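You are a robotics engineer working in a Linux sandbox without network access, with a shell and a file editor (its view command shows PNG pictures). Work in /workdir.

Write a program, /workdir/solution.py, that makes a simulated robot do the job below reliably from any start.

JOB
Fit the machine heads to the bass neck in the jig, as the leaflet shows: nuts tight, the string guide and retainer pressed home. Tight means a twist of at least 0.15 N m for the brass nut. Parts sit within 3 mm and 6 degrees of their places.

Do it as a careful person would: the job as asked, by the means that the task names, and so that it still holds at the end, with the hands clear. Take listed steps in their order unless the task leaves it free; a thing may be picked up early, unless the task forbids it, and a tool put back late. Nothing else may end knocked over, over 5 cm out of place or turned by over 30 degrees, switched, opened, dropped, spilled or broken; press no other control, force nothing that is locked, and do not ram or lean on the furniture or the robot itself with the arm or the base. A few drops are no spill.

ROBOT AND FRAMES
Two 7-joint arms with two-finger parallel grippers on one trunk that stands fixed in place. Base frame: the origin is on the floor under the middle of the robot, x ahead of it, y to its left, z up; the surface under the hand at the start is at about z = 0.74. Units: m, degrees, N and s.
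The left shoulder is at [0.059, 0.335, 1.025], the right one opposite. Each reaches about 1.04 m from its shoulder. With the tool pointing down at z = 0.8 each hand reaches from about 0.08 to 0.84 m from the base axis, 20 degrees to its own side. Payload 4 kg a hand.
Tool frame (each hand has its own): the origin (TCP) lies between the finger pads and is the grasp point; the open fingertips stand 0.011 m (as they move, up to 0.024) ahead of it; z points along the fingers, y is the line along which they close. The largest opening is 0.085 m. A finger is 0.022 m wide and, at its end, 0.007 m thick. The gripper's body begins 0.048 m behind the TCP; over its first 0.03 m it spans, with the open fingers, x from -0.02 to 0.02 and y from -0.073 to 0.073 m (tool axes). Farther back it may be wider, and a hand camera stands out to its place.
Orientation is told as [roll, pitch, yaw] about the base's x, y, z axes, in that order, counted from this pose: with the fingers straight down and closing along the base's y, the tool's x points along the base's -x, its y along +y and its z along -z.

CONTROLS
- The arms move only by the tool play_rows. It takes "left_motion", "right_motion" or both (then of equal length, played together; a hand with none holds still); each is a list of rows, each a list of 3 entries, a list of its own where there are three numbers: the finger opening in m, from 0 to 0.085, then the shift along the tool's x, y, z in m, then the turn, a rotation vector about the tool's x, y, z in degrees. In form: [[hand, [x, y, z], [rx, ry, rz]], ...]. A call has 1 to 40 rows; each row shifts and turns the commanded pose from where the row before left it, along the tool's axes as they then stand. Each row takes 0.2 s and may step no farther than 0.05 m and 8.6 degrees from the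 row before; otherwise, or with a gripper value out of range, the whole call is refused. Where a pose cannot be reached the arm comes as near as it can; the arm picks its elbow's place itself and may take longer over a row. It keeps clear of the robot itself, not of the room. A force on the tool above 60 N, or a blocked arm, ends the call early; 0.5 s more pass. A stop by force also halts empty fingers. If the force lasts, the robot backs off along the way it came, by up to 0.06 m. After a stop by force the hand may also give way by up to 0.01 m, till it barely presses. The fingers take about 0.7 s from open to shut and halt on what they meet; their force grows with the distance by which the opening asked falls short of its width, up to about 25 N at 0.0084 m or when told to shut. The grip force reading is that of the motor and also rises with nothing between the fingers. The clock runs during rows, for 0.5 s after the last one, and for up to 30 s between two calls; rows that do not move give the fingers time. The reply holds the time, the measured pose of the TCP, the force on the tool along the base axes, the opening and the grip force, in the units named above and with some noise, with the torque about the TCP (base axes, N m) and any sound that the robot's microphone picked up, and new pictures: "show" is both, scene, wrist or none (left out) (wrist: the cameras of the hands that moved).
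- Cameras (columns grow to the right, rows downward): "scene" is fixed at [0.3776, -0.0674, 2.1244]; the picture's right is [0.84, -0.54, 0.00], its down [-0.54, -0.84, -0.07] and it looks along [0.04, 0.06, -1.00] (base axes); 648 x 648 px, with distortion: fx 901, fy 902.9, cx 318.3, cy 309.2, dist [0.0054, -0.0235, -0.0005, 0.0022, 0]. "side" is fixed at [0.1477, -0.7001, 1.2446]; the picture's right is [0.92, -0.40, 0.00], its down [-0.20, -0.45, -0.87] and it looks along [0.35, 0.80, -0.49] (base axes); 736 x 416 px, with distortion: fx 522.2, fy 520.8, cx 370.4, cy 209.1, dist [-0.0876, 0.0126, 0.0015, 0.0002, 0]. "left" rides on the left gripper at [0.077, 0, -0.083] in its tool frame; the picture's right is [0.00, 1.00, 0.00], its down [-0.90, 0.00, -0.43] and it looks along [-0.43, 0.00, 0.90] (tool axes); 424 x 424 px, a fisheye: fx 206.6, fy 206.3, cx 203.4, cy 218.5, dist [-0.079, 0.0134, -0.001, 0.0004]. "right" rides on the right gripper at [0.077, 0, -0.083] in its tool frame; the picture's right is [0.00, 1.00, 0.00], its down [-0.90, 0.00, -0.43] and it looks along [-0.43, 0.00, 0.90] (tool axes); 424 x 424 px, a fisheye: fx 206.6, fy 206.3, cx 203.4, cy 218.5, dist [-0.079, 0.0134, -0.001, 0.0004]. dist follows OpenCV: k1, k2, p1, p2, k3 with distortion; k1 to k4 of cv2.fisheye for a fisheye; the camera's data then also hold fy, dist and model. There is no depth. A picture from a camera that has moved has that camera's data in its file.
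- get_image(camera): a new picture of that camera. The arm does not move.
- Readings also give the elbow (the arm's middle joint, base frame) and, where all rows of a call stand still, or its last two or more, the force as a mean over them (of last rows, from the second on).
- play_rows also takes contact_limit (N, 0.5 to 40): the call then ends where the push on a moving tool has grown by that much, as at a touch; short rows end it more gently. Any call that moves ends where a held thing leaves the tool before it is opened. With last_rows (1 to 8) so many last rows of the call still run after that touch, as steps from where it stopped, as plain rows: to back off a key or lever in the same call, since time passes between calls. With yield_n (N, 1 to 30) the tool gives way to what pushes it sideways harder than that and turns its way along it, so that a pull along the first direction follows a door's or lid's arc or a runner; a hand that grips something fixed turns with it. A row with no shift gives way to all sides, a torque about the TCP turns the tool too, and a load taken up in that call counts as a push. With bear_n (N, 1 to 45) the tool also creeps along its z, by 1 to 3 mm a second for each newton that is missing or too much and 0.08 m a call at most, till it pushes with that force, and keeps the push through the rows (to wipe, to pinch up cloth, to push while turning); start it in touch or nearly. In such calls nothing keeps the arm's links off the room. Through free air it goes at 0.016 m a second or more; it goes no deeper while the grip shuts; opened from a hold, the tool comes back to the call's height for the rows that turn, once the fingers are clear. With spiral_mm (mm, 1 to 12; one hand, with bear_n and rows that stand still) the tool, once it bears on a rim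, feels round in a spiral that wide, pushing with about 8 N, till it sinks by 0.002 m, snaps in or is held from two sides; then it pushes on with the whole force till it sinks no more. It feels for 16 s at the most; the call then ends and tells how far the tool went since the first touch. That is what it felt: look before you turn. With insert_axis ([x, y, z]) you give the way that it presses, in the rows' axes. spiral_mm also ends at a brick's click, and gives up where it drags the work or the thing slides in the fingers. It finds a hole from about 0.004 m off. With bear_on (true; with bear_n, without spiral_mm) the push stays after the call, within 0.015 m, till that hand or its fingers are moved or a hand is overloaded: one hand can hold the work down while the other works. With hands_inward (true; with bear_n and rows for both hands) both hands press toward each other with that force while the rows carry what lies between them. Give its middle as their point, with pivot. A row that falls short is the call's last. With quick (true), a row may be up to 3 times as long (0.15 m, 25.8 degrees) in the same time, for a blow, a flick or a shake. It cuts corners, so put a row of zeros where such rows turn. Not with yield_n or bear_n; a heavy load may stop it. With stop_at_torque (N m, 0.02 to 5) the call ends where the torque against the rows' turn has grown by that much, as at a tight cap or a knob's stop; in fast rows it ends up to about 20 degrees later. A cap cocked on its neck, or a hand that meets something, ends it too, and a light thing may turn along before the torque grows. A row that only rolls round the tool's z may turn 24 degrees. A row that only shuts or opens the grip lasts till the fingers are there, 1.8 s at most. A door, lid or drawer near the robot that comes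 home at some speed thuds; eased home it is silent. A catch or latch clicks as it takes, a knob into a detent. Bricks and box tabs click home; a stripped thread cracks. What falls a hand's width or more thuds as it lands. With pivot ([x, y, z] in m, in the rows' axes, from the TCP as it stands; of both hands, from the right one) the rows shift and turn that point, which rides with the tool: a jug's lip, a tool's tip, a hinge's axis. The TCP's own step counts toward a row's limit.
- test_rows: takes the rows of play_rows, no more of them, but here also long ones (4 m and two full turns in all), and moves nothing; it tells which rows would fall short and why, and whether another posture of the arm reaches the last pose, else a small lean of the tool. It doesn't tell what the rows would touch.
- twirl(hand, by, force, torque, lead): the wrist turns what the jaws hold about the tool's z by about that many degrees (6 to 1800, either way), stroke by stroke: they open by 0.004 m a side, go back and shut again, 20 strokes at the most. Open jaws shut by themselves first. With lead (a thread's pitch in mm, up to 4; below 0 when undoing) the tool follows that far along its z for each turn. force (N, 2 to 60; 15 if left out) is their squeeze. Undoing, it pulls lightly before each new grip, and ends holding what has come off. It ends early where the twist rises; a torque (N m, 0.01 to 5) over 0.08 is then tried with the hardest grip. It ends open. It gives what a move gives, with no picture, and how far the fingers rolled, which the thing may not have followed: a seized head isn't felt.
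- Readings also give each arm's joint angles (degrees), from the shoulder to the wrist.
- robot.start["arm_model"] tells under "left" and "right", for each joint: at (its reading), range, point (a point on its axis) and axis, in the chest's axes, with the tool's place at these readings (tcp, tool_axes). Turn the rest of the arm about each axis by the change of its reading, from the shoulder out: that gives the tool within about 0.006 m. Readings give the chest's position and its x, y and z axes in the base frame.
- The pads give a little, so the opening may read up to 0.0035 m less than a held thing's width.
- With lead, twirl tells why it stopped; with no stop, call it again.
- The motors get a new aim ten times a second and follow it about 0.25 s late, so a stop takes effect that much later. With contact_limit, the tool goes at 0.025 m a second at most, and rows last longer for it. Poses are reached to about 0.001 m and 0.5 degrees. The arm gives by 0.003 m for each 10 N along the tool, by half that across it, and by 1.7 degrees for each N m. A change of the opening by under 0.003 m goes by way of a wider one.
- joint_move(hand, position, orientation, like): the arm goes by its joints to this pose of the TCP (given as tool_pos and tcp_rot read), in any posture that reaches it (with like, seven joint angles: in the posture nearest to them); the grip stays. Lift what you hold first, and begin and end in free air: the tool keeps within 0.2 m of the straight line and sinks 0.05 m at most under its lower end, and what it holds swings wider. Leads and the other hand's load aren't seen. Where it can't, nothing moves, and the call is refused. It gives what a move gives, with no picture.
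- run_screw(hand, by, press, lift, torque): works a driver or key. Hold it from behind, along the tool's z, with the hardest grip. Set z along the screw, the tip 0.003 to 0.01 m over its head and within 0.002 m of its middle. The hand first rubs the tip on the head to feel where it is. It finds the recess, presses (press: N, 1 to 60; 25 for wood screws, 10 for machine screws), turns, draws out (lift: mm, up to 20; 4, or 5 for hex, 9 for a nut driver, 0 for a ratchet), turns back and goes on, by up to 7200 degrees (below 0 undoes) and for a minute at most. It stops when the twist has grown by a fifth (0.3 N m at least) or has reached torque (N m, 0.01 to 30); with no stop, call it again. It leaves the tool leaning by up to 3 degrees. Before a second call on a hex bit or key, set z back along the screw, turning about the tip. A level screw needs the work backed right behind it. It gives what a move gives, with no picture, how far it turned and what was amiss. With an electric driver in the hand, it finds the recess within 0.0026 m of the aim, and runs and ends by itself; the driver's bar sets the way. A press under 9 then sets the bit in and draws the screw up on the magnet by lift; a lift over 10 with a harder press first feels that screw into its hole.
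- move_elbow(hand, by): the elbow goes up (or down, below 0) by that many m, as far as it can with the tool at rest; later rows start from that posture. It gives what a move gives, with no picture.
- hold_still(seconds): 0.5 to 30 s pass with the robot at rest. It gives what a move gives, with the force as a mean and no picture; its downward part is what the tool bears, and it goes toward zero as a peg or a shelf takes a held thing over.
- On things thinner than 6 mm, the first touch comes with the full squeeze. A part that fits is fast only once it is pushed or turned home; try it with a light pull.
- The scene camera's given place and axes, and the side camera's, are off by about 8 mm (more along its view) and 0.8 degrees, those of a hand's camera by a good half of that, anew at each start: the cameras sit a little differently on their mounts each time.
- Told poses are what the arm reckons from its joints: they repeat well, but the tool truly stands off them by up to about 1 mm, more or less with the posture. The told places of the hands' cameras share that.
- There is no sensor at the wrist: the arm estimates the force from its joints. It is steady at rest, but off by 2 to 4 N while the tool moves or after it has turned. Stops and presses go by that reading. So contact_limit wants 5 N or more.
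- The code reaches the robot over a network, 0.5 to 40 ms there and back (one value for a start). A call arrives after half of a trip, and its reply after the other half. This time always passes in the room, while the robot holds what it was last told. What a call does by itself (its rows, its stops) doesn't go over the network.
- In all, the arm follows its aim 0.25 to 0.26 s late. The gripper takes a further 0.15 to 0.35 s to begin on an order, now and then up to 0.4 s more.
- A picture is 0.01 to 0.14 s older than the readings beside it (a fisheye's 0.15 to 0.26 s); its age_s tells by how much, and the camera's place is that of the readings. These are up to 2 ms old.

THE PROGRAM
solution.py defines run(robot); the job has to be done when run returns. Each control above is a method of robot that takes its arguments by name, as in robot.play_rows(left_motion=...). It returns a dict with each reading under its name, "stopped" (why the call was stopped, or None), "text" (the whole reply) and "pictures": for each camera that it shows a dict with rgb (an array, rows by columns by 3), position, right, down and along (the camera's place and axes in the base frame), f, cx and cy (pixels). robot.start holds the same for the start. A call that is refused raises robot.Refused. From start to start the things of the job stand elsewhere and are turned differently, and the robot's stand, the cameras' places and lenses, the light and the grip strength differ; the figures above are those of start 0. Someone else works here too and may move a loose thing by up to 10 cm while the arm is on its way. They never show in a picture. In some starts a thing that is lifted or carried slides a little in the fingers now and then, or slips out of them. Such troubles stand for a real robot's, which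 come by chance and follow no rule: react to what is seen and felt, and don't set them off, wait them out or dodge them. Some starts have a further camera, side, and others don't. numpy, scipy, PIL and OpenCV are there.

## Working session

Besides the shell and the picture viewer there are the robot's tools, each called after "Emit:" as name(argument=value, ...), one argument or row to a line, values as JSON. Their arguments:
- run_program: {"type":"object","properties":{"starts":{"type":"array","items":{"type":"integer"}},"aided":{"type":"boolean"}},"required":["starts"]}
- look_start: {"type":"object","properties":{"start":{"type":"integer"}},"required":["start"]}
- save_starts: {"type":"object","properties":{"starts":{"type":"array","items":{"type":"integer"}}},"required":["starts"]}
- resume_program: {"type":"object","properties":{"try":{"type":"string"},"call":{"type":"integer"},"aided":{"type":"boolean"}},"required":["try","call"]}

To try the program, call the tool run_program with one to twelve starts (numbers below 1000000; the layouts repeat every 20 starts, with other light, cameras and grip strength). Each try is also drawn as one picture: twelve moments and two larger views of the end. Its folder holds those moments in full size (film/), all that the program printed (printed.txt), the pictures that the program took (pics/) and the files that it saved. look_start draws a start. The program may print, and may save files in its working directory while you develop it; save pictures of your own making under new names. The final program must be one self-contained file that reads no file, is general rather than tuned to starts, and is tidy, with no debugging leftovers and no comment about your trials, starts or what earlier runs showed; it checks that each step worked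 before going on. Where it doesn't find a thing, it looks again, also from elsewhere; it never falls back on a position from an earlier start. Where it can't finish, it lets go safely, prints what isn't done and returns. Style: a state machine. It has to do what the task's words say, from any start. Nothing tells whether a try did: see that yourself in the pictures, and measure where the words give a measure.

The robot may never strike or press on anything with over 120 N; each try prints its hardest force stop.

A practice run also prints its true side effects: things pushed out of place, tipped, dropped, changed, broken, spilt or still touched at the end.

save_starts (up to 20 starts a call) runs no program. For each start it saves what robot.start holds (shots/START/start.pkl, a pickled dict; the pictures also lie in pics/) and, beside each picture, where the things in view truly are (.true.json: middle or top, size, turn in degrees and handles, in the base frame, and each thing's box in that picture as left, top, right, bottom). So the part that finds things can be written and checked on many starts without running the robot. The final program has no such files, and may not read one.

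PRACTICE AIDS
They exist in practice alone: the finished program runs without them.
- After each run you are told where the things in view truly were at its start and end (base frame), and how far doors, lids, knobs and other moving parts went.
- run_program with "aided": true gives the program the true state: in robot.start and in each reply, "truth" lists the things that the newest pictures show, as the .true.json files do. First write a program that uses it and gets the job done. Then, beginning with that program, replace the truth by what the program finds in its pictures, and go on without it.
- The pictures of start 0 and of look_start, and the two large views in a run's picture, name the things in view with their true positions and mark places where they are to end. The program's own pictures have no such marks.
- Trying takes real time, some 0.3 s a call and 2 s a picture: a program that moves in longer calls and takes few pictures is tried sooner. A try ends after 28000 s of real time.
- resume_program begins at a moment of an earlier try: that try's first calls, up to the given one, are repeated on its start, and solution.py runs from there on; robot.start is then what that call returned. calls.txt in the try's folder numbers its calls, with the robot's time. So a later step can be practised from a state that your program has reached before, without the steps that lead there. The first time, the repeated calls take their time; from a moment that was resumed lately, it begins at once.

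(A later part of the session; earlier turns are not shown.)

Emit:
run_program(
  starts=[104,105,107,110,111,113,115,117,118,119],
  aided=true,
)

```text
start 104: the program ran to its end; ended at 171 s after 138 calls; force stops 0; side effects: none; picture: runs/014_start104/film.png
truly, at the start (base frame, m): machine head middle [0.626, 0.258, 0.77], turned -8.0 degrees; machine head middle [0.366, 0.298, 0.77], turned 24.0 degrees; machine head middle [0.397, 0.21, 0.77], turned 94.0 degrees; machine head middle [0.502, 0.153, 0.77], turned -38.0 degrees; bass neck middle [0.292, -0.154, 0.774], turned -90.0 degrees; washer middle [0.558, -0.134, 0.758], turned -93.0 degrees; washer middle [0.555, -0.188, 0.758], turned -93.0 degrees; washer middle [0.552, -0.241, 0.758], turned -93.0 degrees; washer middle [0.549, -0.295, 0.758], turned -93.0 degrees; brass nut middle [0.52, -0.08, 0.744], turned 104.0 degrees; brass nut middle [0.227, -0.095, 0.744], turned -142.0 degrees; brass nut middle [0.372, 0.038, 0.75], turned 164.0 degrees; brass nut middle [0.464, -0.153, 0.751], turned -136.0 degrees; white string guide middle [0.304, 0.132, 0.745], turned 33.0 degrees; black string retainer middle [0.44, -0.397, 0.75], turned 145.0 degrees; red patch plug middle [0.41, 0.362, 0.747], turned -90.0 degrees
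truly, at the end (base frame, m): machine head middle [0.626, 0.258, 0.77], turned -8.0 degrees; machine head middle [0.366, 0.298, 0.77], turned 24.0 degrees; machine head middle [0.397, 0.209, 0.77], turned 94.0 degrees; machine head middle [0.502, 0.153, 0.77], turned -38.0 degrees; bass neck middle [0.292, -0.154, 0.774], turned -90.0 degrees; washer middle [0.558, -0.134, 0.758], turned -93.0 degrees; washer middle [0.555, -0.188, 0.758], turned -93.0 degrees; washer middle [0.552, -0.241, 0.758], turned -93.0 degrees; washer middle [0.549, -0.295, 0.758], turned -93.0 degrees; brass nut middle [0.52, -0.08, 0.744], turned 104.0 degrees; brass nut middle [0.227, -0.095, 0.744], turned -142.0 degrees; brass nut middle [0.372, 0.038, 0.75], turned 164.0 degrees; brass nut middle [0.464, -0.153, 0.751], turned -136.0 degrees; white string guide middle [0.304, 0.132, 0.745], turned 33.0 degrees; black string retainer middle [0.44, -0.397, 0.75], turned 145.0 degrees; red patch plug middle [0.41, 0.362, 0.747], turned -90.0 degrees

start 105: the program ran to its end; ended at 171 s after 138 calls; force stops 0; side effects: none; picture: runs/014_start105/film.png
truly, at the start (base frame, m): machine head middle [0.404, 0.277, 0.77], turned 65.0 degrees; machine head middle [0.523, 0.383, 0.77], turned -108.0 degrees; machine head middle [0.559, 0.204, 0.77], turned -121.0 degrees; machine head middle [0.62, 0.312, 0.77], turned -100.0 degrees; bass neck middle [0.338, -0.059, 0.774], turned -85.0 degrees; washer middle [0.606, -0.02, 0.758], turned -90.0 degrees; washer middle [0.606, -0.074, 0.758], turned -90.0 degrees; washer middle [0.606, -0.128, 0.758], turned -90.0 degrees; washer middle [0.606, -0.182, 0.758], turned -90.0 degrees; brass nut middle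 [0.437, -0.004, 0.744], turned -69.0 degrees; brass nut middle [0.503, -0.038, 0.756], turned -23.0 degrees; brass nut middle [0.536, 0.126, 0.756], turned 67.0 degrees; brass nut middle [0.45, -0.247, 0.744], turned 144.0 degrees; white string guide middle [0.475, 0.301, 0.745], turned 158.0 degrees; black string retainer middle [0.442, -0.171, 0.75], turned -77.0 degrees; green parts board middle [0.585, -0.14, 0.748], turned -90.0 degrees
truly, at the end (base frame, m): machine head middle [0.404, 0.278, 0.77], turned 65.0 degrees; machine head middle [0.523, 0.383, 0.77], turned -108.0 degrees; machine head middle [0.56, 0.204, 0.77], turned -121.0 degrees; machine head middle [0.62, 0.312, 0.77], turned -100.0 degrees; bass neck middle [0.338, -0.059, 0.774], turned -85.0 degrees; washer middle [0.606, -0.02, 0.758], turned -90.0 degrees; washer middle [0.606, -0.074, 0.758], turned -90.0 degrees; washer middle [0.606, -0.128, 0.758], turned -90.0 degrees; washer middle [0.606, -0.182, 0.758], turned -90.0 degrees; brass nut middle [0.437, -0.004, 0.744], turned -69.0 degrees; brass nut middle [0.503, -0.038, 0.756], turned -23.0 degrees; brass nut middle [0.536, 0.126, 0.756], turned 67.0 degrees; brass nut middle [0.45, -0.247, 0.744], turned 144.0 degrees; white string guide middle [0.475, 0.301, 0.745], turned 158.0 degrees; black string retainer middle [0.442, -0.171, 0.75], turned -77.0 degrees; neck leaflet middle [0.744, 0.024, 0.873], turned -89.0 degrees

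start 107: the program ran to its end; ended at 166 s after 138 calls; force stops 0; side effects: none; picture: runs/014_start107/film.png
truly, at the start (base frame, m): machine head middle [0.35, 0.308, 0.77], turned -68.0 degrees; machine head middle [0.352, 0.116, 0.77], turned -7.0 degrees; machine head middle [0.554, 0.126, 0.77], turned 18.0 degrees; machine head middle [0.459, 0.193, 0.77], turned 128.0 degrees; bass neck middle [0.276, -0.208, 0.774], turned -92.0 degrees; washer middle [0.556, -0.12, 0.758], turned -90.0 degrees; washer middle [0.556, -0.174, 0.758], turned -90.0 degrees; washer middle [0.556, -0.228, 0.758], turned -90.0 degrees; washer middle [0.556, -0.282, 0.758], turned -90.0 degrees; brass nut middle [0.487, -0.264, 0.749], turned 116.0 degrees; brass nut middle [0.452, -0.031, 0.756], turned -160.0 degrees; brass nut middle [0.405, -0.154, 0.75], turned 42.0 degrees; brass nut middle [0.496, 0.024, 0.751], turned -110.0 degrees; white string guide middle [0.682, 0.146, 0.745], turned 163.0 degrees; black string retainer middle [0.396, -0.335, 0.75], turned -148.0 degrees; neck leaflet middle [0.693, -0.175, 0.873], turned -90.0 degrees
truly, at the end (base frame, m): machine head middle [0.35, 0.308, 0.77], turned -68.0 degrees; machine head middle [0.353, 0.116, 0.77], turned -7.0 degrees; machine head middle [0.554, 0.126, 0.77], turned 18.0 degrees; machine head middle [0.46, 0.193, 0.77], turned 127.0 degrees; bass neck middle [0.276, -0.208, 0.774], turned -92.0 degrees; washer middle [0.556, -0.12, 0.758], turned -90.0 degrees; washer middle [0.556, -0.174, 0.758], turned -90.0 degrees; washer middle [0.556, -0.228, 0.758], turned -90.0 degrees; washer middle [0.556, -0.282, 0.758], turned -90.0 degrees; brass nut middle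 [0.487, -0.264, 0.749], turned 116.0 degrees; brass nut middle [0.452, -0.031, 0.756], turned -160.0 degrees; brass nut middle [0.405, -0.154, 0.75], turned 42.0 degrees; brass nut middle [0.496, 0.024, 0.751], turned -110.0 degrees; white string guide middle [0.682, 0.146, 0.745], turned 163.0 degrees; black string retainer middle [0.396, -0.335, 0.75], turned -148.0 degrees; red patch plug middle [0.41, 0.362, 0.747], turned -90.0 degrees

start 110: the program ran to its end; ended at 159 s after 125 calls; force stops 0; side effects: none; picture: runs/014_start110/film.png
truly, at the start (base frame, m): machine head middle [0.541, 0.155, 0.77], turned -156.0 degrees; machine head middle [0.495, 0.311, 0.77], turned 85.0 degrees; machine head middle [0.686, 0.277, 0.77], turned 174.0 degrees; machine head middle [0.392, 0.261, 0.77], turned -36.0 degrees; bass neck middle [0.254, -0.106, 0.774], turned -89.0 degrees; washer middle [0.556, -0.07, 0.758], turned -90.0 degrees; washer middle [0.556, -0.124, 0.758], turned -90.0 degrees; washer middle [0.556, -0.178, 0.758], turned -90.0 degrees; washer middle [0.556, -0.232, 0.758], turned -90.0 degrees; brass nut middle [0.331, -0.341, 0.744], turned -107.0 degrees; brass nut middle [0.645, -0.291, 0.744], turned 131.0 degrees; brass nut middle [0.333, -0.048, 0.744], turned 25.0 degrees; brass nut middle [0.485, -0.108, 0.749], turned 61.0 degrees; white string guide middle [0.529, 0.03, 0.745], turned 143.0 degrees; black string retainer middle [0.382, -0.337, 0.75], turned -72.0 degrees; green parts board middle [0.535, -0.19, 0.748], turned -90.0 degrees
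truly, at the end (base frame, m): machine head middle [0.503, 0.192, 0.77], turned 172.0 degrees; machine head middle [0.494, 0.311, 0.77], turned 85.0 degrees; machine head middle [0.717, 0.304, 0.77], turned 130.0 degrees; machine head middle [0.392, 0.261, 0.77], turned -36.0 degrees; bass neck middle [0.249, -0.107, 0.774], turned -87.0 degrees; washer middle [0.481, -0.168, 0.752], turned -91.0 degrees; washer middle [0.493, -0.185, 0.751], turned -112.0 degrees; washer middle [0.476, -0.242, 0.751], turned -49.0 degrees; washer middle [0.557, -0.221, 0.741], turned -57.0 degrees; brass nut middle [0.331, -0.341, 0.744], turned -107.0 degrees; brass nut middle [0.645, -0.291, 0.744], turned 131.0 degrees; brass nut middle [0.333, -0.048, 0.744], turned 25.0 degrees; brass nut middle [0.46, -0.153, 0.75], turned 85.0 degrees; white string guide middle [0.529, 0.03, 0.745], turned 143.0 degrees; black string retainer middle [0.382, -0.337, 0.75], turned -72.0 degrees; neck leaflet middle [0.491, -0.052, 0.887], turned 173.0 degrees

start 111: the program ran to its end; ended at 157 s after 128 calls; force stops 0; side effects: none; picture: runs/014_start111/film.png
truly, at the start (base frame, m): machine head middle [0.318, 0.091, 0.77], turned -180.0 degrees; machine head middle [0.398, 0.151, 0.77], turned 83.0 degrees; machine head middle [0.557, 0.192, 0.77], turned -89.0 degrees; machine head middle [0.425, 0.242, 0.77], turned -29.0 degrees; bass neck middle [0.392, -0.149, 0.774], turned -90.0 degrees; washer middle [0.636, -0.145, 0.758], turned -91.0 degrees; washer middle [0.636, -0.199, 0.758], turned -91.0 degrees; washer middle [0.635, -0.253, 0.758], turned -91.0 degrees; washer middle [0.634, -0.307, 0.758], turned -91.0 degrees; brass nut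 middle [0.636, -0.048, 0.744], turned 69.0 degrees; brass nut middle [0.707, -0.353, 0.744], turned -18.0 degrees; brass nut middle [0.468, -0.161, 0.744], turned 94.0 degrees; brass nut middle [0.527, -0.148, 0.756], turned -52.0 degrees; white string guide middle [0.635, 0.092, 0.745], turned -58.0 degrees; black string retainer middle [0.477, -0.312, 0.75], turned 89.0 degrees; red patch plug middle [0.51, 0.362, 0.747], turned -90.0 degrees
truly, at the end (base frame, m): machine head middle [0.318, 0.091, 0.77], turned -180.0 degrees; machine head middle [0.398, 0.15, 0.77], turned 83.0 degrees; machine head middle [0.557, 0.192, 0.77], turned -89.0 degrees; machine head middle [0.426, 0.242, 0.77], turned -29.0 degrees; bass neck middle [0.35, -0.152, 0.764], turned -97.0 degrees; washer middle [0.636, -0.145, 0.758], turned -91.0 degrees; washer middle [0.636, -0.199, 0.758], turned -91.0 degrees; washer middle [0.635, -0.253, 0.758], turned -91.0 degrees; washer middle [0.634, -0.307, 0.758], turned -91.0 degrees; brass nut middle [0.636, -0.048, 0.744], turned 69.0 degrees; brass nut middle [0.707, -0.353, 0.744], turned -18.0 degrees; brass nut middle [0.468, -0.161, 0.744], turned 94.0 degrees; brass nut middle [0.527, -0.148, 0.756], turned -52.0 degrees; white string guide middle [0.635, 0.092, 0.745], turned -58.0 degrees; black string retainer middle [0.477, -0.312, 0.75], turned 89.0 degrees; red patch plug middle [0.51, 0.362, 0.747], turned -90.0 degrees

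start 113: the program ran to its end; ended at 163 s after 134 calls; force stops 0; side effects: none; picture: runs/014_start113/film.png
truly, at the start (base frame, m): machine head middle [0.688, 0.311, 0.77], turned -19.0 degrees; machine head middle [0.362, 0.221, 0.77], turned -155.0 degrees; machine head middle [0.656, 0.123, 0.77], turned 171.0 degrees; machine head middle [0.551, 0.282, 0.77], turned 141.0 degrees; bass neck middle [0.358, -0.089, 0.774], turned -87.0 degrees; washer middle [0.656, -0.02, 0.758], turned -90.0 degrees; washer middle [0.656, -0.074, 0.758], turned -90.0 degrees; washer middle [0.656, -0.128, 0.758], turned -90.0 degrees; washer middle [0.656, -0.182, 0.758], turned -90.0 degrees; brass nut middle [0.598, 0.045, 0.744], turned 75.0 degrees; brass nut middle [0.668, -0.266, 0.754], turned 145.0 degrees; brass nut middle [0.513, 0.101, 0.756], turned 28.0 degrees; brass nut middle [0.477, -0.054, 0.744], turned 17.0 degrees; white string guide middle [0.782, 0.317, 0.745], turned -30.0 degrees; black string retainer middle [0.484, -0.16, 0.75], turned 120.0 degrees; green parts board middle [0.635, -0.14, 0.748], turned -90.0 degrees
truly, at the end (base frame, m): machine head middle [0.688, 0.311, 0.77], turned -19.0 degrees; machine head middle [0.362, 0.221, 0.77], turned -155.0 degrees; machine head middle [0.656, 0.121, 0.77], turned 171.0 degrees; machine head middle [0.551, 0.282, 0.77], turned 141.0 degrees; bass neck middle [0.358, -0.089, 0.774], turned -87.0 degrees; washer middle [0.656, -0.02, 0.758], turned -90.0 degrees; washer middle [0.656, -0.074, 0.758], turned -90.0 degrees; washer middle [0.656, -0.128, 0.758], turned -90.0 degrees; washer middle [0.656, -0.182, 0.758], turned -90.0 degrees; brass nut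 middle [0.598, 0.045, 0.744], turned 75.0 degrees; brass nut middle [0.668, -0.266, 0.754], turned 145.0 degrees; brass nut middle [0.513, 0.101, 0.756], turned 28.0 degrees; brass nut middle [0.477, -0.054, 0.744], turned 17.0 degrees; white string guide middle [0.782, 0.317, 0.745], turned -30.0 degrees; black string retainer middle [0.484, -0.16, 0.75], turned 120.0 degrees; neck leaflet middle [0.791, 0.025, 0.873], turned -90.0 degrees

start 115: the program ran to its end; ended at 158 s after 139 calls; force stops 0; side effects: none; picture: runs/014_start115/film.png
truly, at the start (base frame, m): machine head middle [0.457, 0.294, 0.77], turned 9.0 degrees; machine head middle [0.543, 0.21, 0.77], turned 127.0 degrees; machine head middle [0.277, 0.195, 0.77], turned -139.0 degrees; machine head middle [0.29, 0.313, 0.77], turned -143.0 degrees; bass neck middle [0.288, -0.173, 0.774], turned -85.0 degrees; washer middle [0.556, -0.09, 0.758], turned -95.0 degrees; washer middle [0.551, -0.144, 0.758], turned -95.0 degrees; washer middle [0.546, -0.197, 0.758], turned -95.0 degrees; washer middle [0.541, -0.251, 0.758], turned -95.0 degrees; brass nut middle [0.575, 0.038, 0.744], turned -2.0 degrees; brass nut middle [0.407, -0.011, 0.751], turned -103.0 degrees; brass nut middle [0.523, 0.028, 0.744], turned -147.0 degrees; brass nut middle [0.494, -0.238, 0.754], turned -115.0 degrees; white string guide middle [0.7, 0.247, 0.745], turned -161.0 degrees; black string retainer middle [0.381, -0.278, 0.75], turned 153.0 degrees; green parts board middle [0.524, -0.207, 0.748], turned -95.0 degrees
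truly, at the end (base frame, m): machine head middle [0.564, 0.355, 0.751], turned -166.0 degrees; machine head middle [0.543, 0.21, 0.77], turned 127.0 degrees; machine head middle [0.277, 0.195, 0.77], turned -138.0 degrees; machine head middle [0.291, 0.312, 0.77], turned -143.0 degrees; bass neck middle [0.288, -0.173, 0.774], turned -85.0 degrees; washer middle [0.556, -0.09, 0.758], turned -95.0 degrees; washer middle [0.551, -0.144, 0.758], turned -95.0 degrees; washer middle [0.546, -0.197, 0.758], turned -95.0 degrees; washer middle [0.541, -0.251, 0.758], turned -95.0 degrees; brass nut middle [0.575, 0.038, 0.744], turned -2.0 degrees; brass nut middle [0.407, -0.011, 0.751], turned -103.0 degrees; brass nut middle [0.523, 0.028, 0.744], turned -147.0 degrees; brass nut middle [0.494, -0.238, 0.754], turned -115.0 degrees; white string guide middle [0.7, 0.247, 0.745], turned -161.0 degrees; black string retainer middle [0.381, -0.278, 0.75], turned 153.0 degrees; red patch plug middle [0.41, 0.412, 0.747], turned -90.0 degrees

start 117: the program ran to its end; ended at 162 s after 126 calls; force stops 0; side effects: none; picture: runs/014_start117/film.png
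truly, at the start (base frame, m): machine head middle [0.764, 0.324, 0.77], turned 37.0 degrees; machine head middle [0.561, 0.349, 0.77], turned -10.0 degrees; machine head middle [0.68, 0.175, 0.77], turned 62.0 degrees; machine head middle [0.432, 0.277, 0.77], turned 171.0 degrees; bass neck middle [0.421, -0.064, 0.774], turned -90.0 degrees; washer middle [0.701, -0.049, 0.758], turned -91.0 degrees; washer middle [0.7, -0.103, 0.758], turned -91.0 degrees; washer middle [0.699, -0.157, 0.758], turned -91.0 degrees; washer middle [0.699, -0.211, 0.758], turned -91.0 degrees; brass nut middle [0.612, 0.006, 0.751], turned 75.0 degrees; brass nut middle [0.705, -0.306, 0.754], turned 102.0 degrees; brass nut middle [0.59, -0.069, 0.756], turned 32.0 degrees; brass nut middle [0.505, -0.308, 0.744], turned 71.0 degrees; white string guide middle [0.496, 0.352, 0.745], turned -22.0 degrees; black string retainer middle [0.526, -0.101, 0.75], turned -178.0 degrees; cork neck cradle middle [0.421, -0.063, 0.751], turned -90.0 degrees
truly, at the end (base frame, m): machine head middle [0.764, 0.324, 0.77], turned 37.0 degrees; machine head middle [0.561, 0.349, 0.77], turned -10.0 degrees; machine head middle [0.68, 0.175, 0.77], turned 62.0 degrees; machine head middle [0.432, 0.276, 0.77], turned 171.0 degrees; bass neck middle [0.421, -0.064, 0.774], turned -90.0 degrees; washer middle [0.701, -0.049, 0.758], turned -91.0 degrees; washer middle [0.7, -0.103, 0.758], turned -91.0 degrees; washer middle [0.699, -0.157, 0.758], turned -91.0 degrees; washer middle [0.699, -0.211, 0.758], turned -91.0 degrees; brass nut middle [0.612, 0.006, 0.751], turned 75.0 degrees; brass nut middle [0.705, -0.306, 0.754], turned 102.0 degrees; brass nut middle [0.59, -0.069, 0.756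], turned 32.0 degrees; brass nut middle [0.505, -0.308, 0.744], turned 71.0 degrees; white string guide middle [0.496, 0.352, 0.745], turned -22.0 degrees; black string retainer middle [0.526, -0.101, 0.75], turned -178.0 degrees; neck leaflet middle [0.834, 0.038, 0.873], turned -90.0 degrees

start 118: the program ran to its end; ended at 171 s after 138 calls; force stops 0; side effects: none; picture: runs/014_start118/film.png
truly, at the start (base frame, m): machine head middle [0.552, 0.096, 0.77], turned -154.0 degrees; machine head middle [0.448, 0.056, 0.77], turned 130.0 degrees; machine head middle [0.591, 0.205, 0.77], turned -94.0 degrees; machine head middle [0.683, -0.029, 0.77], turned -19.0 degrees; bass neck middle [0.411, -0.262, 0.774], turned -87.0 degrees; washer middle [0.706, -0.17, 0.758], turned -90.0 degrees; washer middle [0.706, -0.224, 0.758], turned -90.0 degrees; washer middle [0.706, -0.278, 0.758], turned -90.0 degrees; washer middle [0.706, -0.332, 0.758], turned -90.0 degrees; brass nut middle [0.666, -0.472, 0.744], turned -145.0 degrees; brass nut middle [0.612, -0.198, 0.751], turned 175.0 degrees; brass nut middle [0.558, -0.439, 0.744], turned 109.0 degrees; brass nut middle [0.502, -0.206, 0.744], turned 151.0 degrees; white string guide middle [0.682, 0.163, 0.745], turned -95.0 degrees; black string retainer middle [0.518, -0.301, 0.75], turned -37.0 degrees; cork neck cradle middle [0.411, -0.261, 0.751], turned -87.0 degrees
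truly, at the end (base frame, m): machine head middle [0.553, 0.096, 0.77], turned -154.0 degrees; machine head middle [0.45, 0.056, 0.77], turned 130.0 degrees; machine head middle [0.591, 0.204, 0.77], turned -94.0 degrees; machine head middle [0.683, -0.029, 0.77], turned -19.0 degrees; bass neck middle [0.411, -0.262, 0.774], turned -87.0 degrees; washer middle [0.706, -0.17, 0.758], turned -90.0 degrees; washer middle [0.706, -0.224, 0.758], turned -90.0 degrees; washer middle [0.706, -0.278, 0.758], turned -90.0 degrees; washer middle [0.706, -0.332, 0.758], turned -90.0 degrees; brass nut middle [0.666, -0.472, 0.744], turned -145.0 degrees; brass nut middle [0.612, -0.198, 0.751], turned 175.0 degrees; brass nut middle [0.558, -0.439, 0.744], turned 109.0 degrees; brass nut middle [0.502, -0.206, 0.744], turned 151.0 degrees; white string guide middle [0.682, 0.163, 0.745], turned -95.0 degrees; black string retainer middle [0.518, -0.301, 0.75], turned -37.0 degrees; red patch plug middle [0.56, 0.312, 0.747], turned -90.0 degrees

start 119: the program ran to its end; ended at 150 s after 128 calls; force stops 0; side effects: none; picture: runs/014_start119/film.png
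truly, at the start (base frame, m): machine head middle [0.347, 0.329, 0.77], turned 125.0 degrees; machine head middle [0.308, 0.211, 0.77], turned 154.0 degrees; machine head middle [0.518, 0.262, 0.77], turned -89.0 degrees; machine head middle [0.425, 0.242, 0.77], turned -146.0 degrees; bass neck middle [0.293, -0.15, 0.774], turned -103.0 degrees; washer middle [0.556, -0.02, 0.758], turned -90.0 degrees; washer middle [0.556, -0.074, 0.758], turned -90.0 degrees; washer middle [0.556, -0.128, 0.758], turned -90.0 degrees; washer middle [0.556, -0.182, 0.758], turned -90.0 degrees; brass nut middle [0.485, -0.261, 0.75], turned 98.0 degrees; brass nut middle [0.624, -0.323, 0.744], turned 64.0 degrees; brass nut middle [0.426, 0.04, 0.756], turned 16.0 degrees; brass nut middle [0.469, -0.13, 0.744], turned -57.0 degrees; white string guide middle [0.522, 0.037, 0.745], turned 138.0 degrees; black string retainer middle [0.471, -0.051, 0.75], turned -47.0 degrees; green parts board middle [0.535, -0.14, 0.748], turned -90.0 degrees
truly, at the end (base frame, m): machine head middle [0.347, 0.328, 0.77], turned 125.0 degrees; machine head middle [0.308, 0.211, 0.77], turned 154.0 degrees; machine head middle [0.518, 0.262, 0.77], turned -89.0 degrees; machine head middle [0.425, 0.242, 0.77], turned -146.0 degrees; bass neck middle [0.293, -0.15, 0.774], turned -103.0 degrees; washer middle [0.556, -0.02, 0.758], turned -90.0 degrees; washer middle [0.556, -0.074, 0.758], turned -90.0 degrees; washer middle [0.556, -0.128, 0.758], turned -90.0 degrees; washer middle [0.556, -0.182, 0.758], turned -90.0 degrees; brass nut middle [0.485, -0.261, 0.75], turned 98.0 degrees; brass nut middle [0.624, -0.323, 0.744], turned 64.0 degrees; brass nut middle [0.426, 0.04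, 0.756], turned 16.0 degrees; brass nut middle [0.469, -0.13, 0.744], turned -57.0 degrees; white string guide middle [0.522, 0.037, 0.745], turned 138.0 degrees; black string retainer middle [0.471, -0.051, 0.75], turned -47.0 degrees; red patch plug middle [0.41, 0.462, 0.747], turned -90.0 degrees
```

```bash
cd /workdir; grep -E "SETBACK|MOVED|heard|out of reach" runs/014_*/log.txt | cut -c10-330; for r in runs/014_*; do echo $r $(grep INHAND $r/log.txt | cut -c7- | tr -s ' ' | sed 's/00000000000[0-9]*//; s/9999999999[0-9]*//' | tr '\n' '|'); done; grep -B3 -A1 SETBACK runs/014_start115/log.txt | cut -c1-200; grep TRUTH runs/014_start115/log.txt
```

```text
start110/log.txt:SETBACK the left hand fell short of its goal (out of reach)
start110/log.txt:SETBACK the left hand fell short of its goal (out of reach)
start110/log.txt:MOVED 61.22047144607293
start115/log.txt:SETBACK the left hand fell short of its goal (stopped in row 1 (left hand): the held thing left the tool; the commanded pose is now the measured one)
start119/log.txt:  #92 105s l close/shot/travel/move [3] p[521.9, 40.3, 112.2] r[-0.5, -0.2, 9.9] F[0.8, 0.9, -0.5] M[-0.35, -0.06, -0.16] w40.5/0.0 q[175, -74, 90, 84, 74, 91, 91] left hand out of reach, approached as far as the arm can: row 1 (row 1: joint 1 at its end (1 is at the shoulder); short by 0.02 m and 6.0 d
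start119/log.txt:SETBACK the left hand fell short of its goal (out of reach)
runs/014_start104 0 [-22.3 -0.1 1.5] 0 28.1| 1 [-21.6 0.4 1.4] 0 28.1| 4 [-21.3 0.6 1.2] 0 28.1| 0 [21.2 -0.2 1.6] 0 28.1| 1 [21. -0.3 1.8] 0 28.1| 4 [22.3 -0.1 1.1] 0 28.1| 0 [22.5 -0.4 1.7] 0 28.1| 1 [22.7 -0.3 1.7] 0 28.1| 4 [22.3 -0.5 1.6] 0 28.1|
runs/014_start105 0 [21.5 -0.1 1.3] 0 27.9| 1 [22.4 0. -0.9] 2 27.9| 4 [22. -0.8 -0.7] 2 27.9| 0 [20.7 0.1 1. ] 0 27.9| 1 [20.6 0. 0.4] 0 27.9| 4 [21.3 -0. 0.7] 0 27.9| 0 [21.9 -0.7 1.3] 0 27.9| 1 [21.8 -0.7 1.1] 0 27.9| 4 [21.8 -0.6 0.7] 0 27.9|
runs/014_start107 0 [22.7 -0.1 2.2] 0 28.0| 1 [22.7 0.1 1.8] 0 28.0| 4 [22.9 0.1 1.5] 0 28.0| 0 [-21.5 0.5 1. ] 0 28.0| 1 [-21.6 0.5 0.8] 0 28.0| 4 [-22.4 0.3 1.5] 0 28.0| 0 [22.5 -0.2 1.6] 0 28.0| 1 [22.5 -0.2 1.3] 0 28.0| 4 [21.9 0.1 1.3] 0 28.0|
runs/014_start110 0 [21.3 -0.5 1.9] 0 28.1| 1 [21.1 -0.3 2. ] 0 28.1| 4 [21.4 -0.5 1.8] 0 28.1| 0 [21.8 0.2 1.6] 0 28.1| 1 [20.9 -0.1 1. ] 0 28.1| 4 [21.5 -0.4 0.8] 0 28.1|
runs/014_start111 0 [22. -0.8 1.6] 0 28.1| 1 [21.9 -0.4 1.8] 0 28.1| 4 [21.9 -0.7 1.3] 0 28.1| 0 [21.8 0.2 1.7] 0 28.1| 1 [21.9 -0.3 1.5] 0 28.1| 4 [21.7 0.2 1.1] 0 28.1|
runs/014_start113 0 [21. 0.4 0.7] 0 28.1| 1 [21.3 0.1 0.1] 0 28.1| 4 [21.5 -0.1 0.4] 0 28.1| 0 [22. 0.2 1.8] 0 28.1| 1 [21.4 -0.2 0.9] 0 28.1| 4 [22. -0.1 1.7] 0 28.1| 0 [21. 0.1 1.5] 0 28.1| 1 [21.2 0. 1. ] 0 28.1| 4 [22.4 -0.2 -1.9] 3 28.1|
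runs/014_start115 0 [22.1 -0.2 1.8] 0 27.9| 1 [21.8 -0.1 1.7] 0 27.9| 4 [22. -0.4 2.1] 1 27.9| 0 [20.9 0.2 1.9] 0 27.9| 1 [20.6 -0.5 1.9] 0 27.9| 4 [21.4 -0.1 1.7] 0 27.9| 0 [-21.1 0.4 1.7] 0 27.9| 1 [-22.2 0.8 1.2] 0 27.9|
runs/014_start117 0 [21.4 0.1 1.1] 0 27.9| 1 [21.2 -0.7 0.7] 0 27.9| 4 [21.5 -0.5 1.2] 0 27.9| 0 [22.1 -0.6 2.4] 0 27.9| 1 [22.7 -0.2 2. ] 0 27.9| 4 [22.1 0.3 1.3] 0 27.9|
runs/014_start118 0 [23. -0.5 1.9] 0 28.0| 1 [23.3 0.3 1.7] 0 28.0| 4 [23.1 -0.6 1.2] 0 28.0| 0 [23.2 -0.4 1.2] 0 28.0| 1 [22.5 -0.3 0.9] 0 28.0| 4 [22.7 -0.2 0.4] 0 28.0| 0 [22.2 -0.7 1.6] 0 28.0| 1 [22.1 -0.1 1.5] 0 28.0| 4 [22.9 -0.9 1. ] 0 28.0|
runs/014_start119 0 [22.3 -0.6 1.1] 0 27.9| 1 [21.7 0.2 1. ] 0 27.9| 4 [22.1 -0.8 0.6] 0 27.9| 0 [21.6 -0.2 1.3] 0 27.9| 1 [21.9 -0.2 1. ] 0 27.9| 4 [22. -0.8 1. ] 0 27.9|
  #132 152s l move [3] p[453.4, 315.4, 118.7] r[0.1, -0.1, 98.9] F[-1.6, 2.6, -2.8] M[-0.56, -0.16, -0.27] w27.9/20.1 q[-4, 26, -8, 112, 6, 42, 74]
  #133 153s l move [6] p[503.6, 375.4, 118.0] r[0.1, -0.1, 98.8] F[-1.5, 0.9, 0.1] M[-0.25, -0.22, -0.15] w19.0/0.1 q[-11, 32, -7, 102, 5, 47, 82]
  #134 154s l move [8] p[503.7, 375.5, 118.0] r[0.1, -0.1, 98.8] F[-1.1, 0.4, -1.0] M[-0.22, -0.05, -0.16] w19.0/0.0 q[-11, 32, -7, 102, 5, 47, 82] stopped in row 1 (left hand): the held thing left th
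SETBACK the left hand fell short of its goal (stopped in row 1 (left hand): the held thing left the tool; the commanded pose is now the measured one)
  #135 155s l grip [2] p[503.6, 375.5, 118.0] r[0.1, -0.1, 98.8] F[-1.1, 0.4, -1.5] M[-0.2, -0.05, -0.16] w50.3/0.1 q[-11, 32, -7, 102, 5, 47, 82]
TRUTH machine [([564, 355, 11], -166.0, 102), ([543, 210, 30], 127.0, 0), ([277, 195, 30], -138.0, 0), ([291, 312, 30], -143.0, 0)]
```

View /workdir/runs/014_start110/film.png

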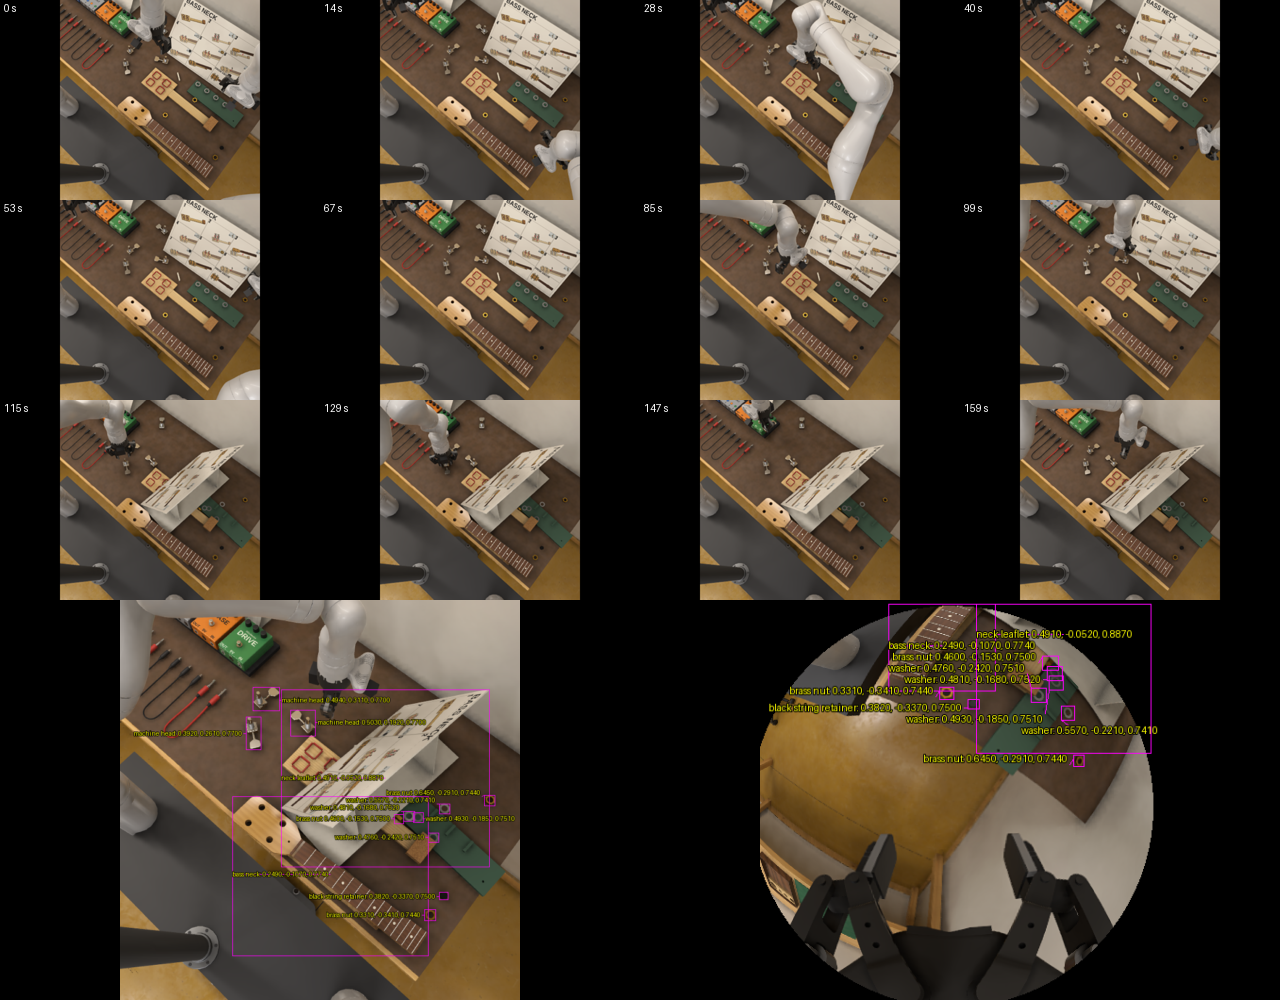

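```bash
cd /workdir; ls; ls src ex runs; cat build.sh; cat src/10_base.py src/20_view.py
```

```text
__pycache__
ba0.py
ba1.py
build.sh
cam0.py
core.py
dev.py
ex
m1.py
mont.py
off.py
pics
runs
sh.py
shots
smoke.py
solution.py
src
start0
tr.py
v
xlib.py
ex:
common.py
e10.py
e11.py
e12.py
e13.py
e5.py
e6.py
e7.py
e8.py
t.py

runs:
002_start0
003_start0
004_start20
004_start4
004_start6
004_start7
005_start0
005_start20
005_start40
006_start20
007_start20
008_start20
009_start20
010_start20
011_start20
012_start20
014_start104
014_start105
014_start107
014_start110
014_start111
014_start113
014_start115
014_start117
014_start118
014_start119

src:
10_base.py
20_view.py
50_arm.py
#!/bin/bash
# build.sh [experiment.py] : core + optional dev tail
cd /workdir; cat src/*.py > core.py; cat core.py $1 > solution.py; python3 -c "import solution" 
"""Fit the machine heads to the bass neck in the jig.

The job runs as a state machine (class Assembly, at the end) in the order of the
leaflet: machine heads, neck, washers, nuts, string guide, string retainer.

Lengths are in mm and angles in degrees. The bench frame is the base frame with
z = 0 on the bench top. A hand's frame is its tool frame turned so that z points
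up the wrist and x away from the camera. Poses are 4 x 4 matrices.
"""
from dataclasses import dataclass, field
from enum import Enum, auto
from functools import cached_property
from itertools import product

import cv2
import numpy as np
from scipy import ndimage
from scipy.optimize import least_squares
from scipy.spatial.transform import Rotation

BENCH_ORIGIN = np.array([0.0, 0.0, 740.0])


class Setback(Exception):
    """A step did not work and has to be begun again."""


# ---------------------------------------------------------------- geometry

def pose(x=0.0, y=0.0, z=0.0, yaw=0.0, pitch=0.0, roll=0.0):
    return frame(Rotation.from_euler("xyz", [roll, pitch, yaw], degrees=True).as_matrix(), (x, y, z))


def frame(axes, origin):
    matrix = np.eye(4)
    matrix[:3, :3] = axes
    matrix[:3, 3] = origin
    return matrix


def inverse(matrix):
    return frame(matrix[:3, :3].T, -matrix[:3, :3].T @ matrix[:3, 3])


def apply(matrix, points):
    return np.asarray(points, float) @ matrix[:3, :3].T + matrix[:3, 3]


def turn(vector):
    """The rotation matrix of a rotation vector in degrees."""
    return cv2.Rodrigues(np.radians(np.asarray(vector, float)))[0]


def turn_vector(axes):
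    return Rotation.from_matrix(axes).as_rotvec(degrees=True)


def nudged(matrix, change):
    """The pose shifted by change[:3] and turned in place by change[3:], in the outer frame."""
    return frame(turn(change[3:]) @ matrix[:3, :3], matrix[:3, 3] + change[:3])


def change_between(start, end):
    return np.r_[end[:3, 3] - start[:3, 3], turn_vector(end[:3, :3] @ start[:3, :3].T)]


def raised(matrix, height):
    return frame(matrix[:3, :3], matrix[:3, 3] + (0, 0, height))


def at_height(matrix, z):
    return raised(matrix, z - matrix[2, 3])


def yaw_of(matrix):
    return np.degrees(np.arctan2(matrix[1, 0] - matrix[0, 1], matrix[0, 0] + matrix[1, 1]))


def tilt_of(matrix):
    return np.degrees(np.arccos(np.clip(matrix[2, 2], -1, 1)))


def apart(one, other):
    """The level distance between two poses."""
    return np.linalg.norm(one[:2, 3] - other[:2, 3])


def wrap(angle, period=360.0):
    return (angle + period / 2) % period - period / 2


def unit(vectors):
    return vectors / (np.linalg.norm(vectors, axis=-1, keepdims=True) + 1e-12)


@dataclass
class Box:
    """A block that spans low to high in the frame `place`."""
    place: np.ndarray
    low: tuple
    high: tuple

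    def moved(self, matrix):
        return Box(matrix @ self.place, self.low, self.high)

    def corners(self):
        return apply(self.place, list(product(*zip(self.low, self.high))))

    def skin(self, spacing):
        """Points all over the surface."""
        ticks = [np.linspace(a, b, int(np.ceil((b - a) / spacing)) + 1) for a, b in zip(self.low, self.high)]
        grid = np.stack(np.meshgrid(*ticks), -1).reshape(-1, 3)
        return apply(self.place, grid[((grid == self.low) | (grid == self.high)).any(1)])

    def distance(self, points):
        """How far points lie outside; below 0 inside."""
        local = apply(inverse(self.place), points)
        beyond = np.maximum(self.low - local, local - self.high)
        return np.linalg.norm(np.maximum(beyond, 0), axis=-1) + np.minimum(beyond.max(-1), 0)


def block(x, y, z):
    return Box(np.eye(4), (x[0], y[0], z[0]), (x[1], y[1], z[1]))


# ---------------------------------------------------------------- the gripper's shape

WIDE_OPEN = 85.0
CAMERA_IN_HAND = np.array([-77.0, 0.0, 83.0])


def tip_depth(opening):
    """How far the fingertips stand below the hand's origin; they swing on links of 57 mm."""
    return np.sqrt(57.15 ** 2 - (opening / 2 - 5.5) ** 2) - 32.95


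def finger_boxes(opening):
    inner, tip = opening / 2, -tip_depth(opening)
    one = [block((-11, 11), (inner, inner + 7.5), (tip, tip + 18)),
           block((-11, 11), (inner, inner + 14), (tip + 18, tip + 38)),
           block((-19.5, 19.5), (inner + 1, inner + 14), (tip + 38, tip + 60)),
           block((-14, 14), (inner + 14, inner + 32), (tip + 43, 60))]
    return one + [box.moved(pose(yaw=180)) for box in one]


PALM_BOXES = [block((-20, 20), (-66, 66), (48, 90)),
              block((-38, 38), (-42, 42), (62, 140))]
WRIST_BOXES = [block((-102, -55), (-18, 18), (72, 125)),
               block((-100, 47), (-47, 47), (140, 230))]


# ---------------------------------------------------------------- pictures

def told_camera_pose(picture):
    u, _, vt = np.linalg.svd(np.stack([picture["right"], picture["down"], picture["along"]], 1))
    return frame(u @ vt, np.asarray(picture["position"]) * 1000 - BENCH_ORIGIN)


class View:
    """A picture with the pose of its camera; for a hand camera also the hand's pose and opening."""

    def __init__(self, picture, camera, hand=None, opening=None):
        self.rgb = np.asarray(picture["rgb"], np.float32)
        self.camera = camera
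        self.hand = hand
        self.opening = opening
        self.focal = np.array([picture["f"], picture.get("fy", picture["f"])])
        self.centre = np.array([picture["cx"], picture["cy"]])
        self.fisheye = picture.get("model") == "fisheye"
        self.lens = np.r_[picture.get("dist", ()), np.zeros(5)][:5]

    @property
    def eye(self):
        return self.camera[:3, 3]

    def _fisheye_gain(self, angle):
        return np.polyval([*self.lens[3::-1], 1.0], angle ** 2)

    def project(self, points):
        x, y, z = np.moveaxis((np.asarray(points, float) - self.eye) @ self.camera[:3, :3], -1, 0)
        if self.fisheye:
            radius = np.hypot(x, y) + 1e-9
            angle = np.arctan2(radius, z)
            scale = angle * self._fisheye_gain(np.minimum(angle, 1.4)) / radius
            return np.stack([x * scale, y * scale], -1) * self.focal + self.centre
        k1, k2, p1, p2, k3 = self.lens
        x, y = x / np.maximum(z, 1), y / np.maximum(z, 1)
        r2 = np.minimum(x * x + y * y, 1.0)
        gain = 1 + r2 * (k1 + r2 * (k2 + r2 * k3))
        return np.stack([x * gain + 2 * p1 * x * y + p2 * (r2 + 2 * x * x),
                         y * gain + 2 * p2 * x * y + p1 * (r2 + 2 * y * y)], -1) * self.focal + self.centre

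    def fill(self, mask, boxes, value):
        """Paint the boxes' outlines into a mask of the picture's size."""
        for box in boxes:
            hull = cv2.convexHull(np.round(self.project(box.skin(25))).astype(np.int32))
            cv2.fillConvexPoly(mask, hull, value)

    @cached_property
    def open_area(self):
        """1 where the picture shows the room, 0 on the lens's rim and the gripper."""
        mask = np.ones(self.rgb.shape[:2], np.float32)
        if self.fisheye:
            rows, columns = np.indices(mask.shape)
            mask[np.hypot(columns - self.centre[0], rows - self.centre[1]) > self.focal[0]] = 0
        if self.hand is not None:
            self.fill(mask, [box.moved(self.hand) for box in finger_boxes(self.opening) + PALM_BOXES], 0)
        return mask

    def sample(self, image, pixels, interpolation=cv2.INTER_LINEAR):
        pixels = np.asarray(pixels, np.float32)
        grid = pixels.reshape(len(pixels), -1, 2)
        values = cv2.remap(image, grid[..., 0], grid[..., 1], interpolation, borderMode=cv2.BORDER_CONSTANT)
        return values.reshape(pixels.shape[:-1] + image.shape[2:])

    def sees(self, points):
        return self.sample(self.open_area, self.project(points)) > 0.99
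```

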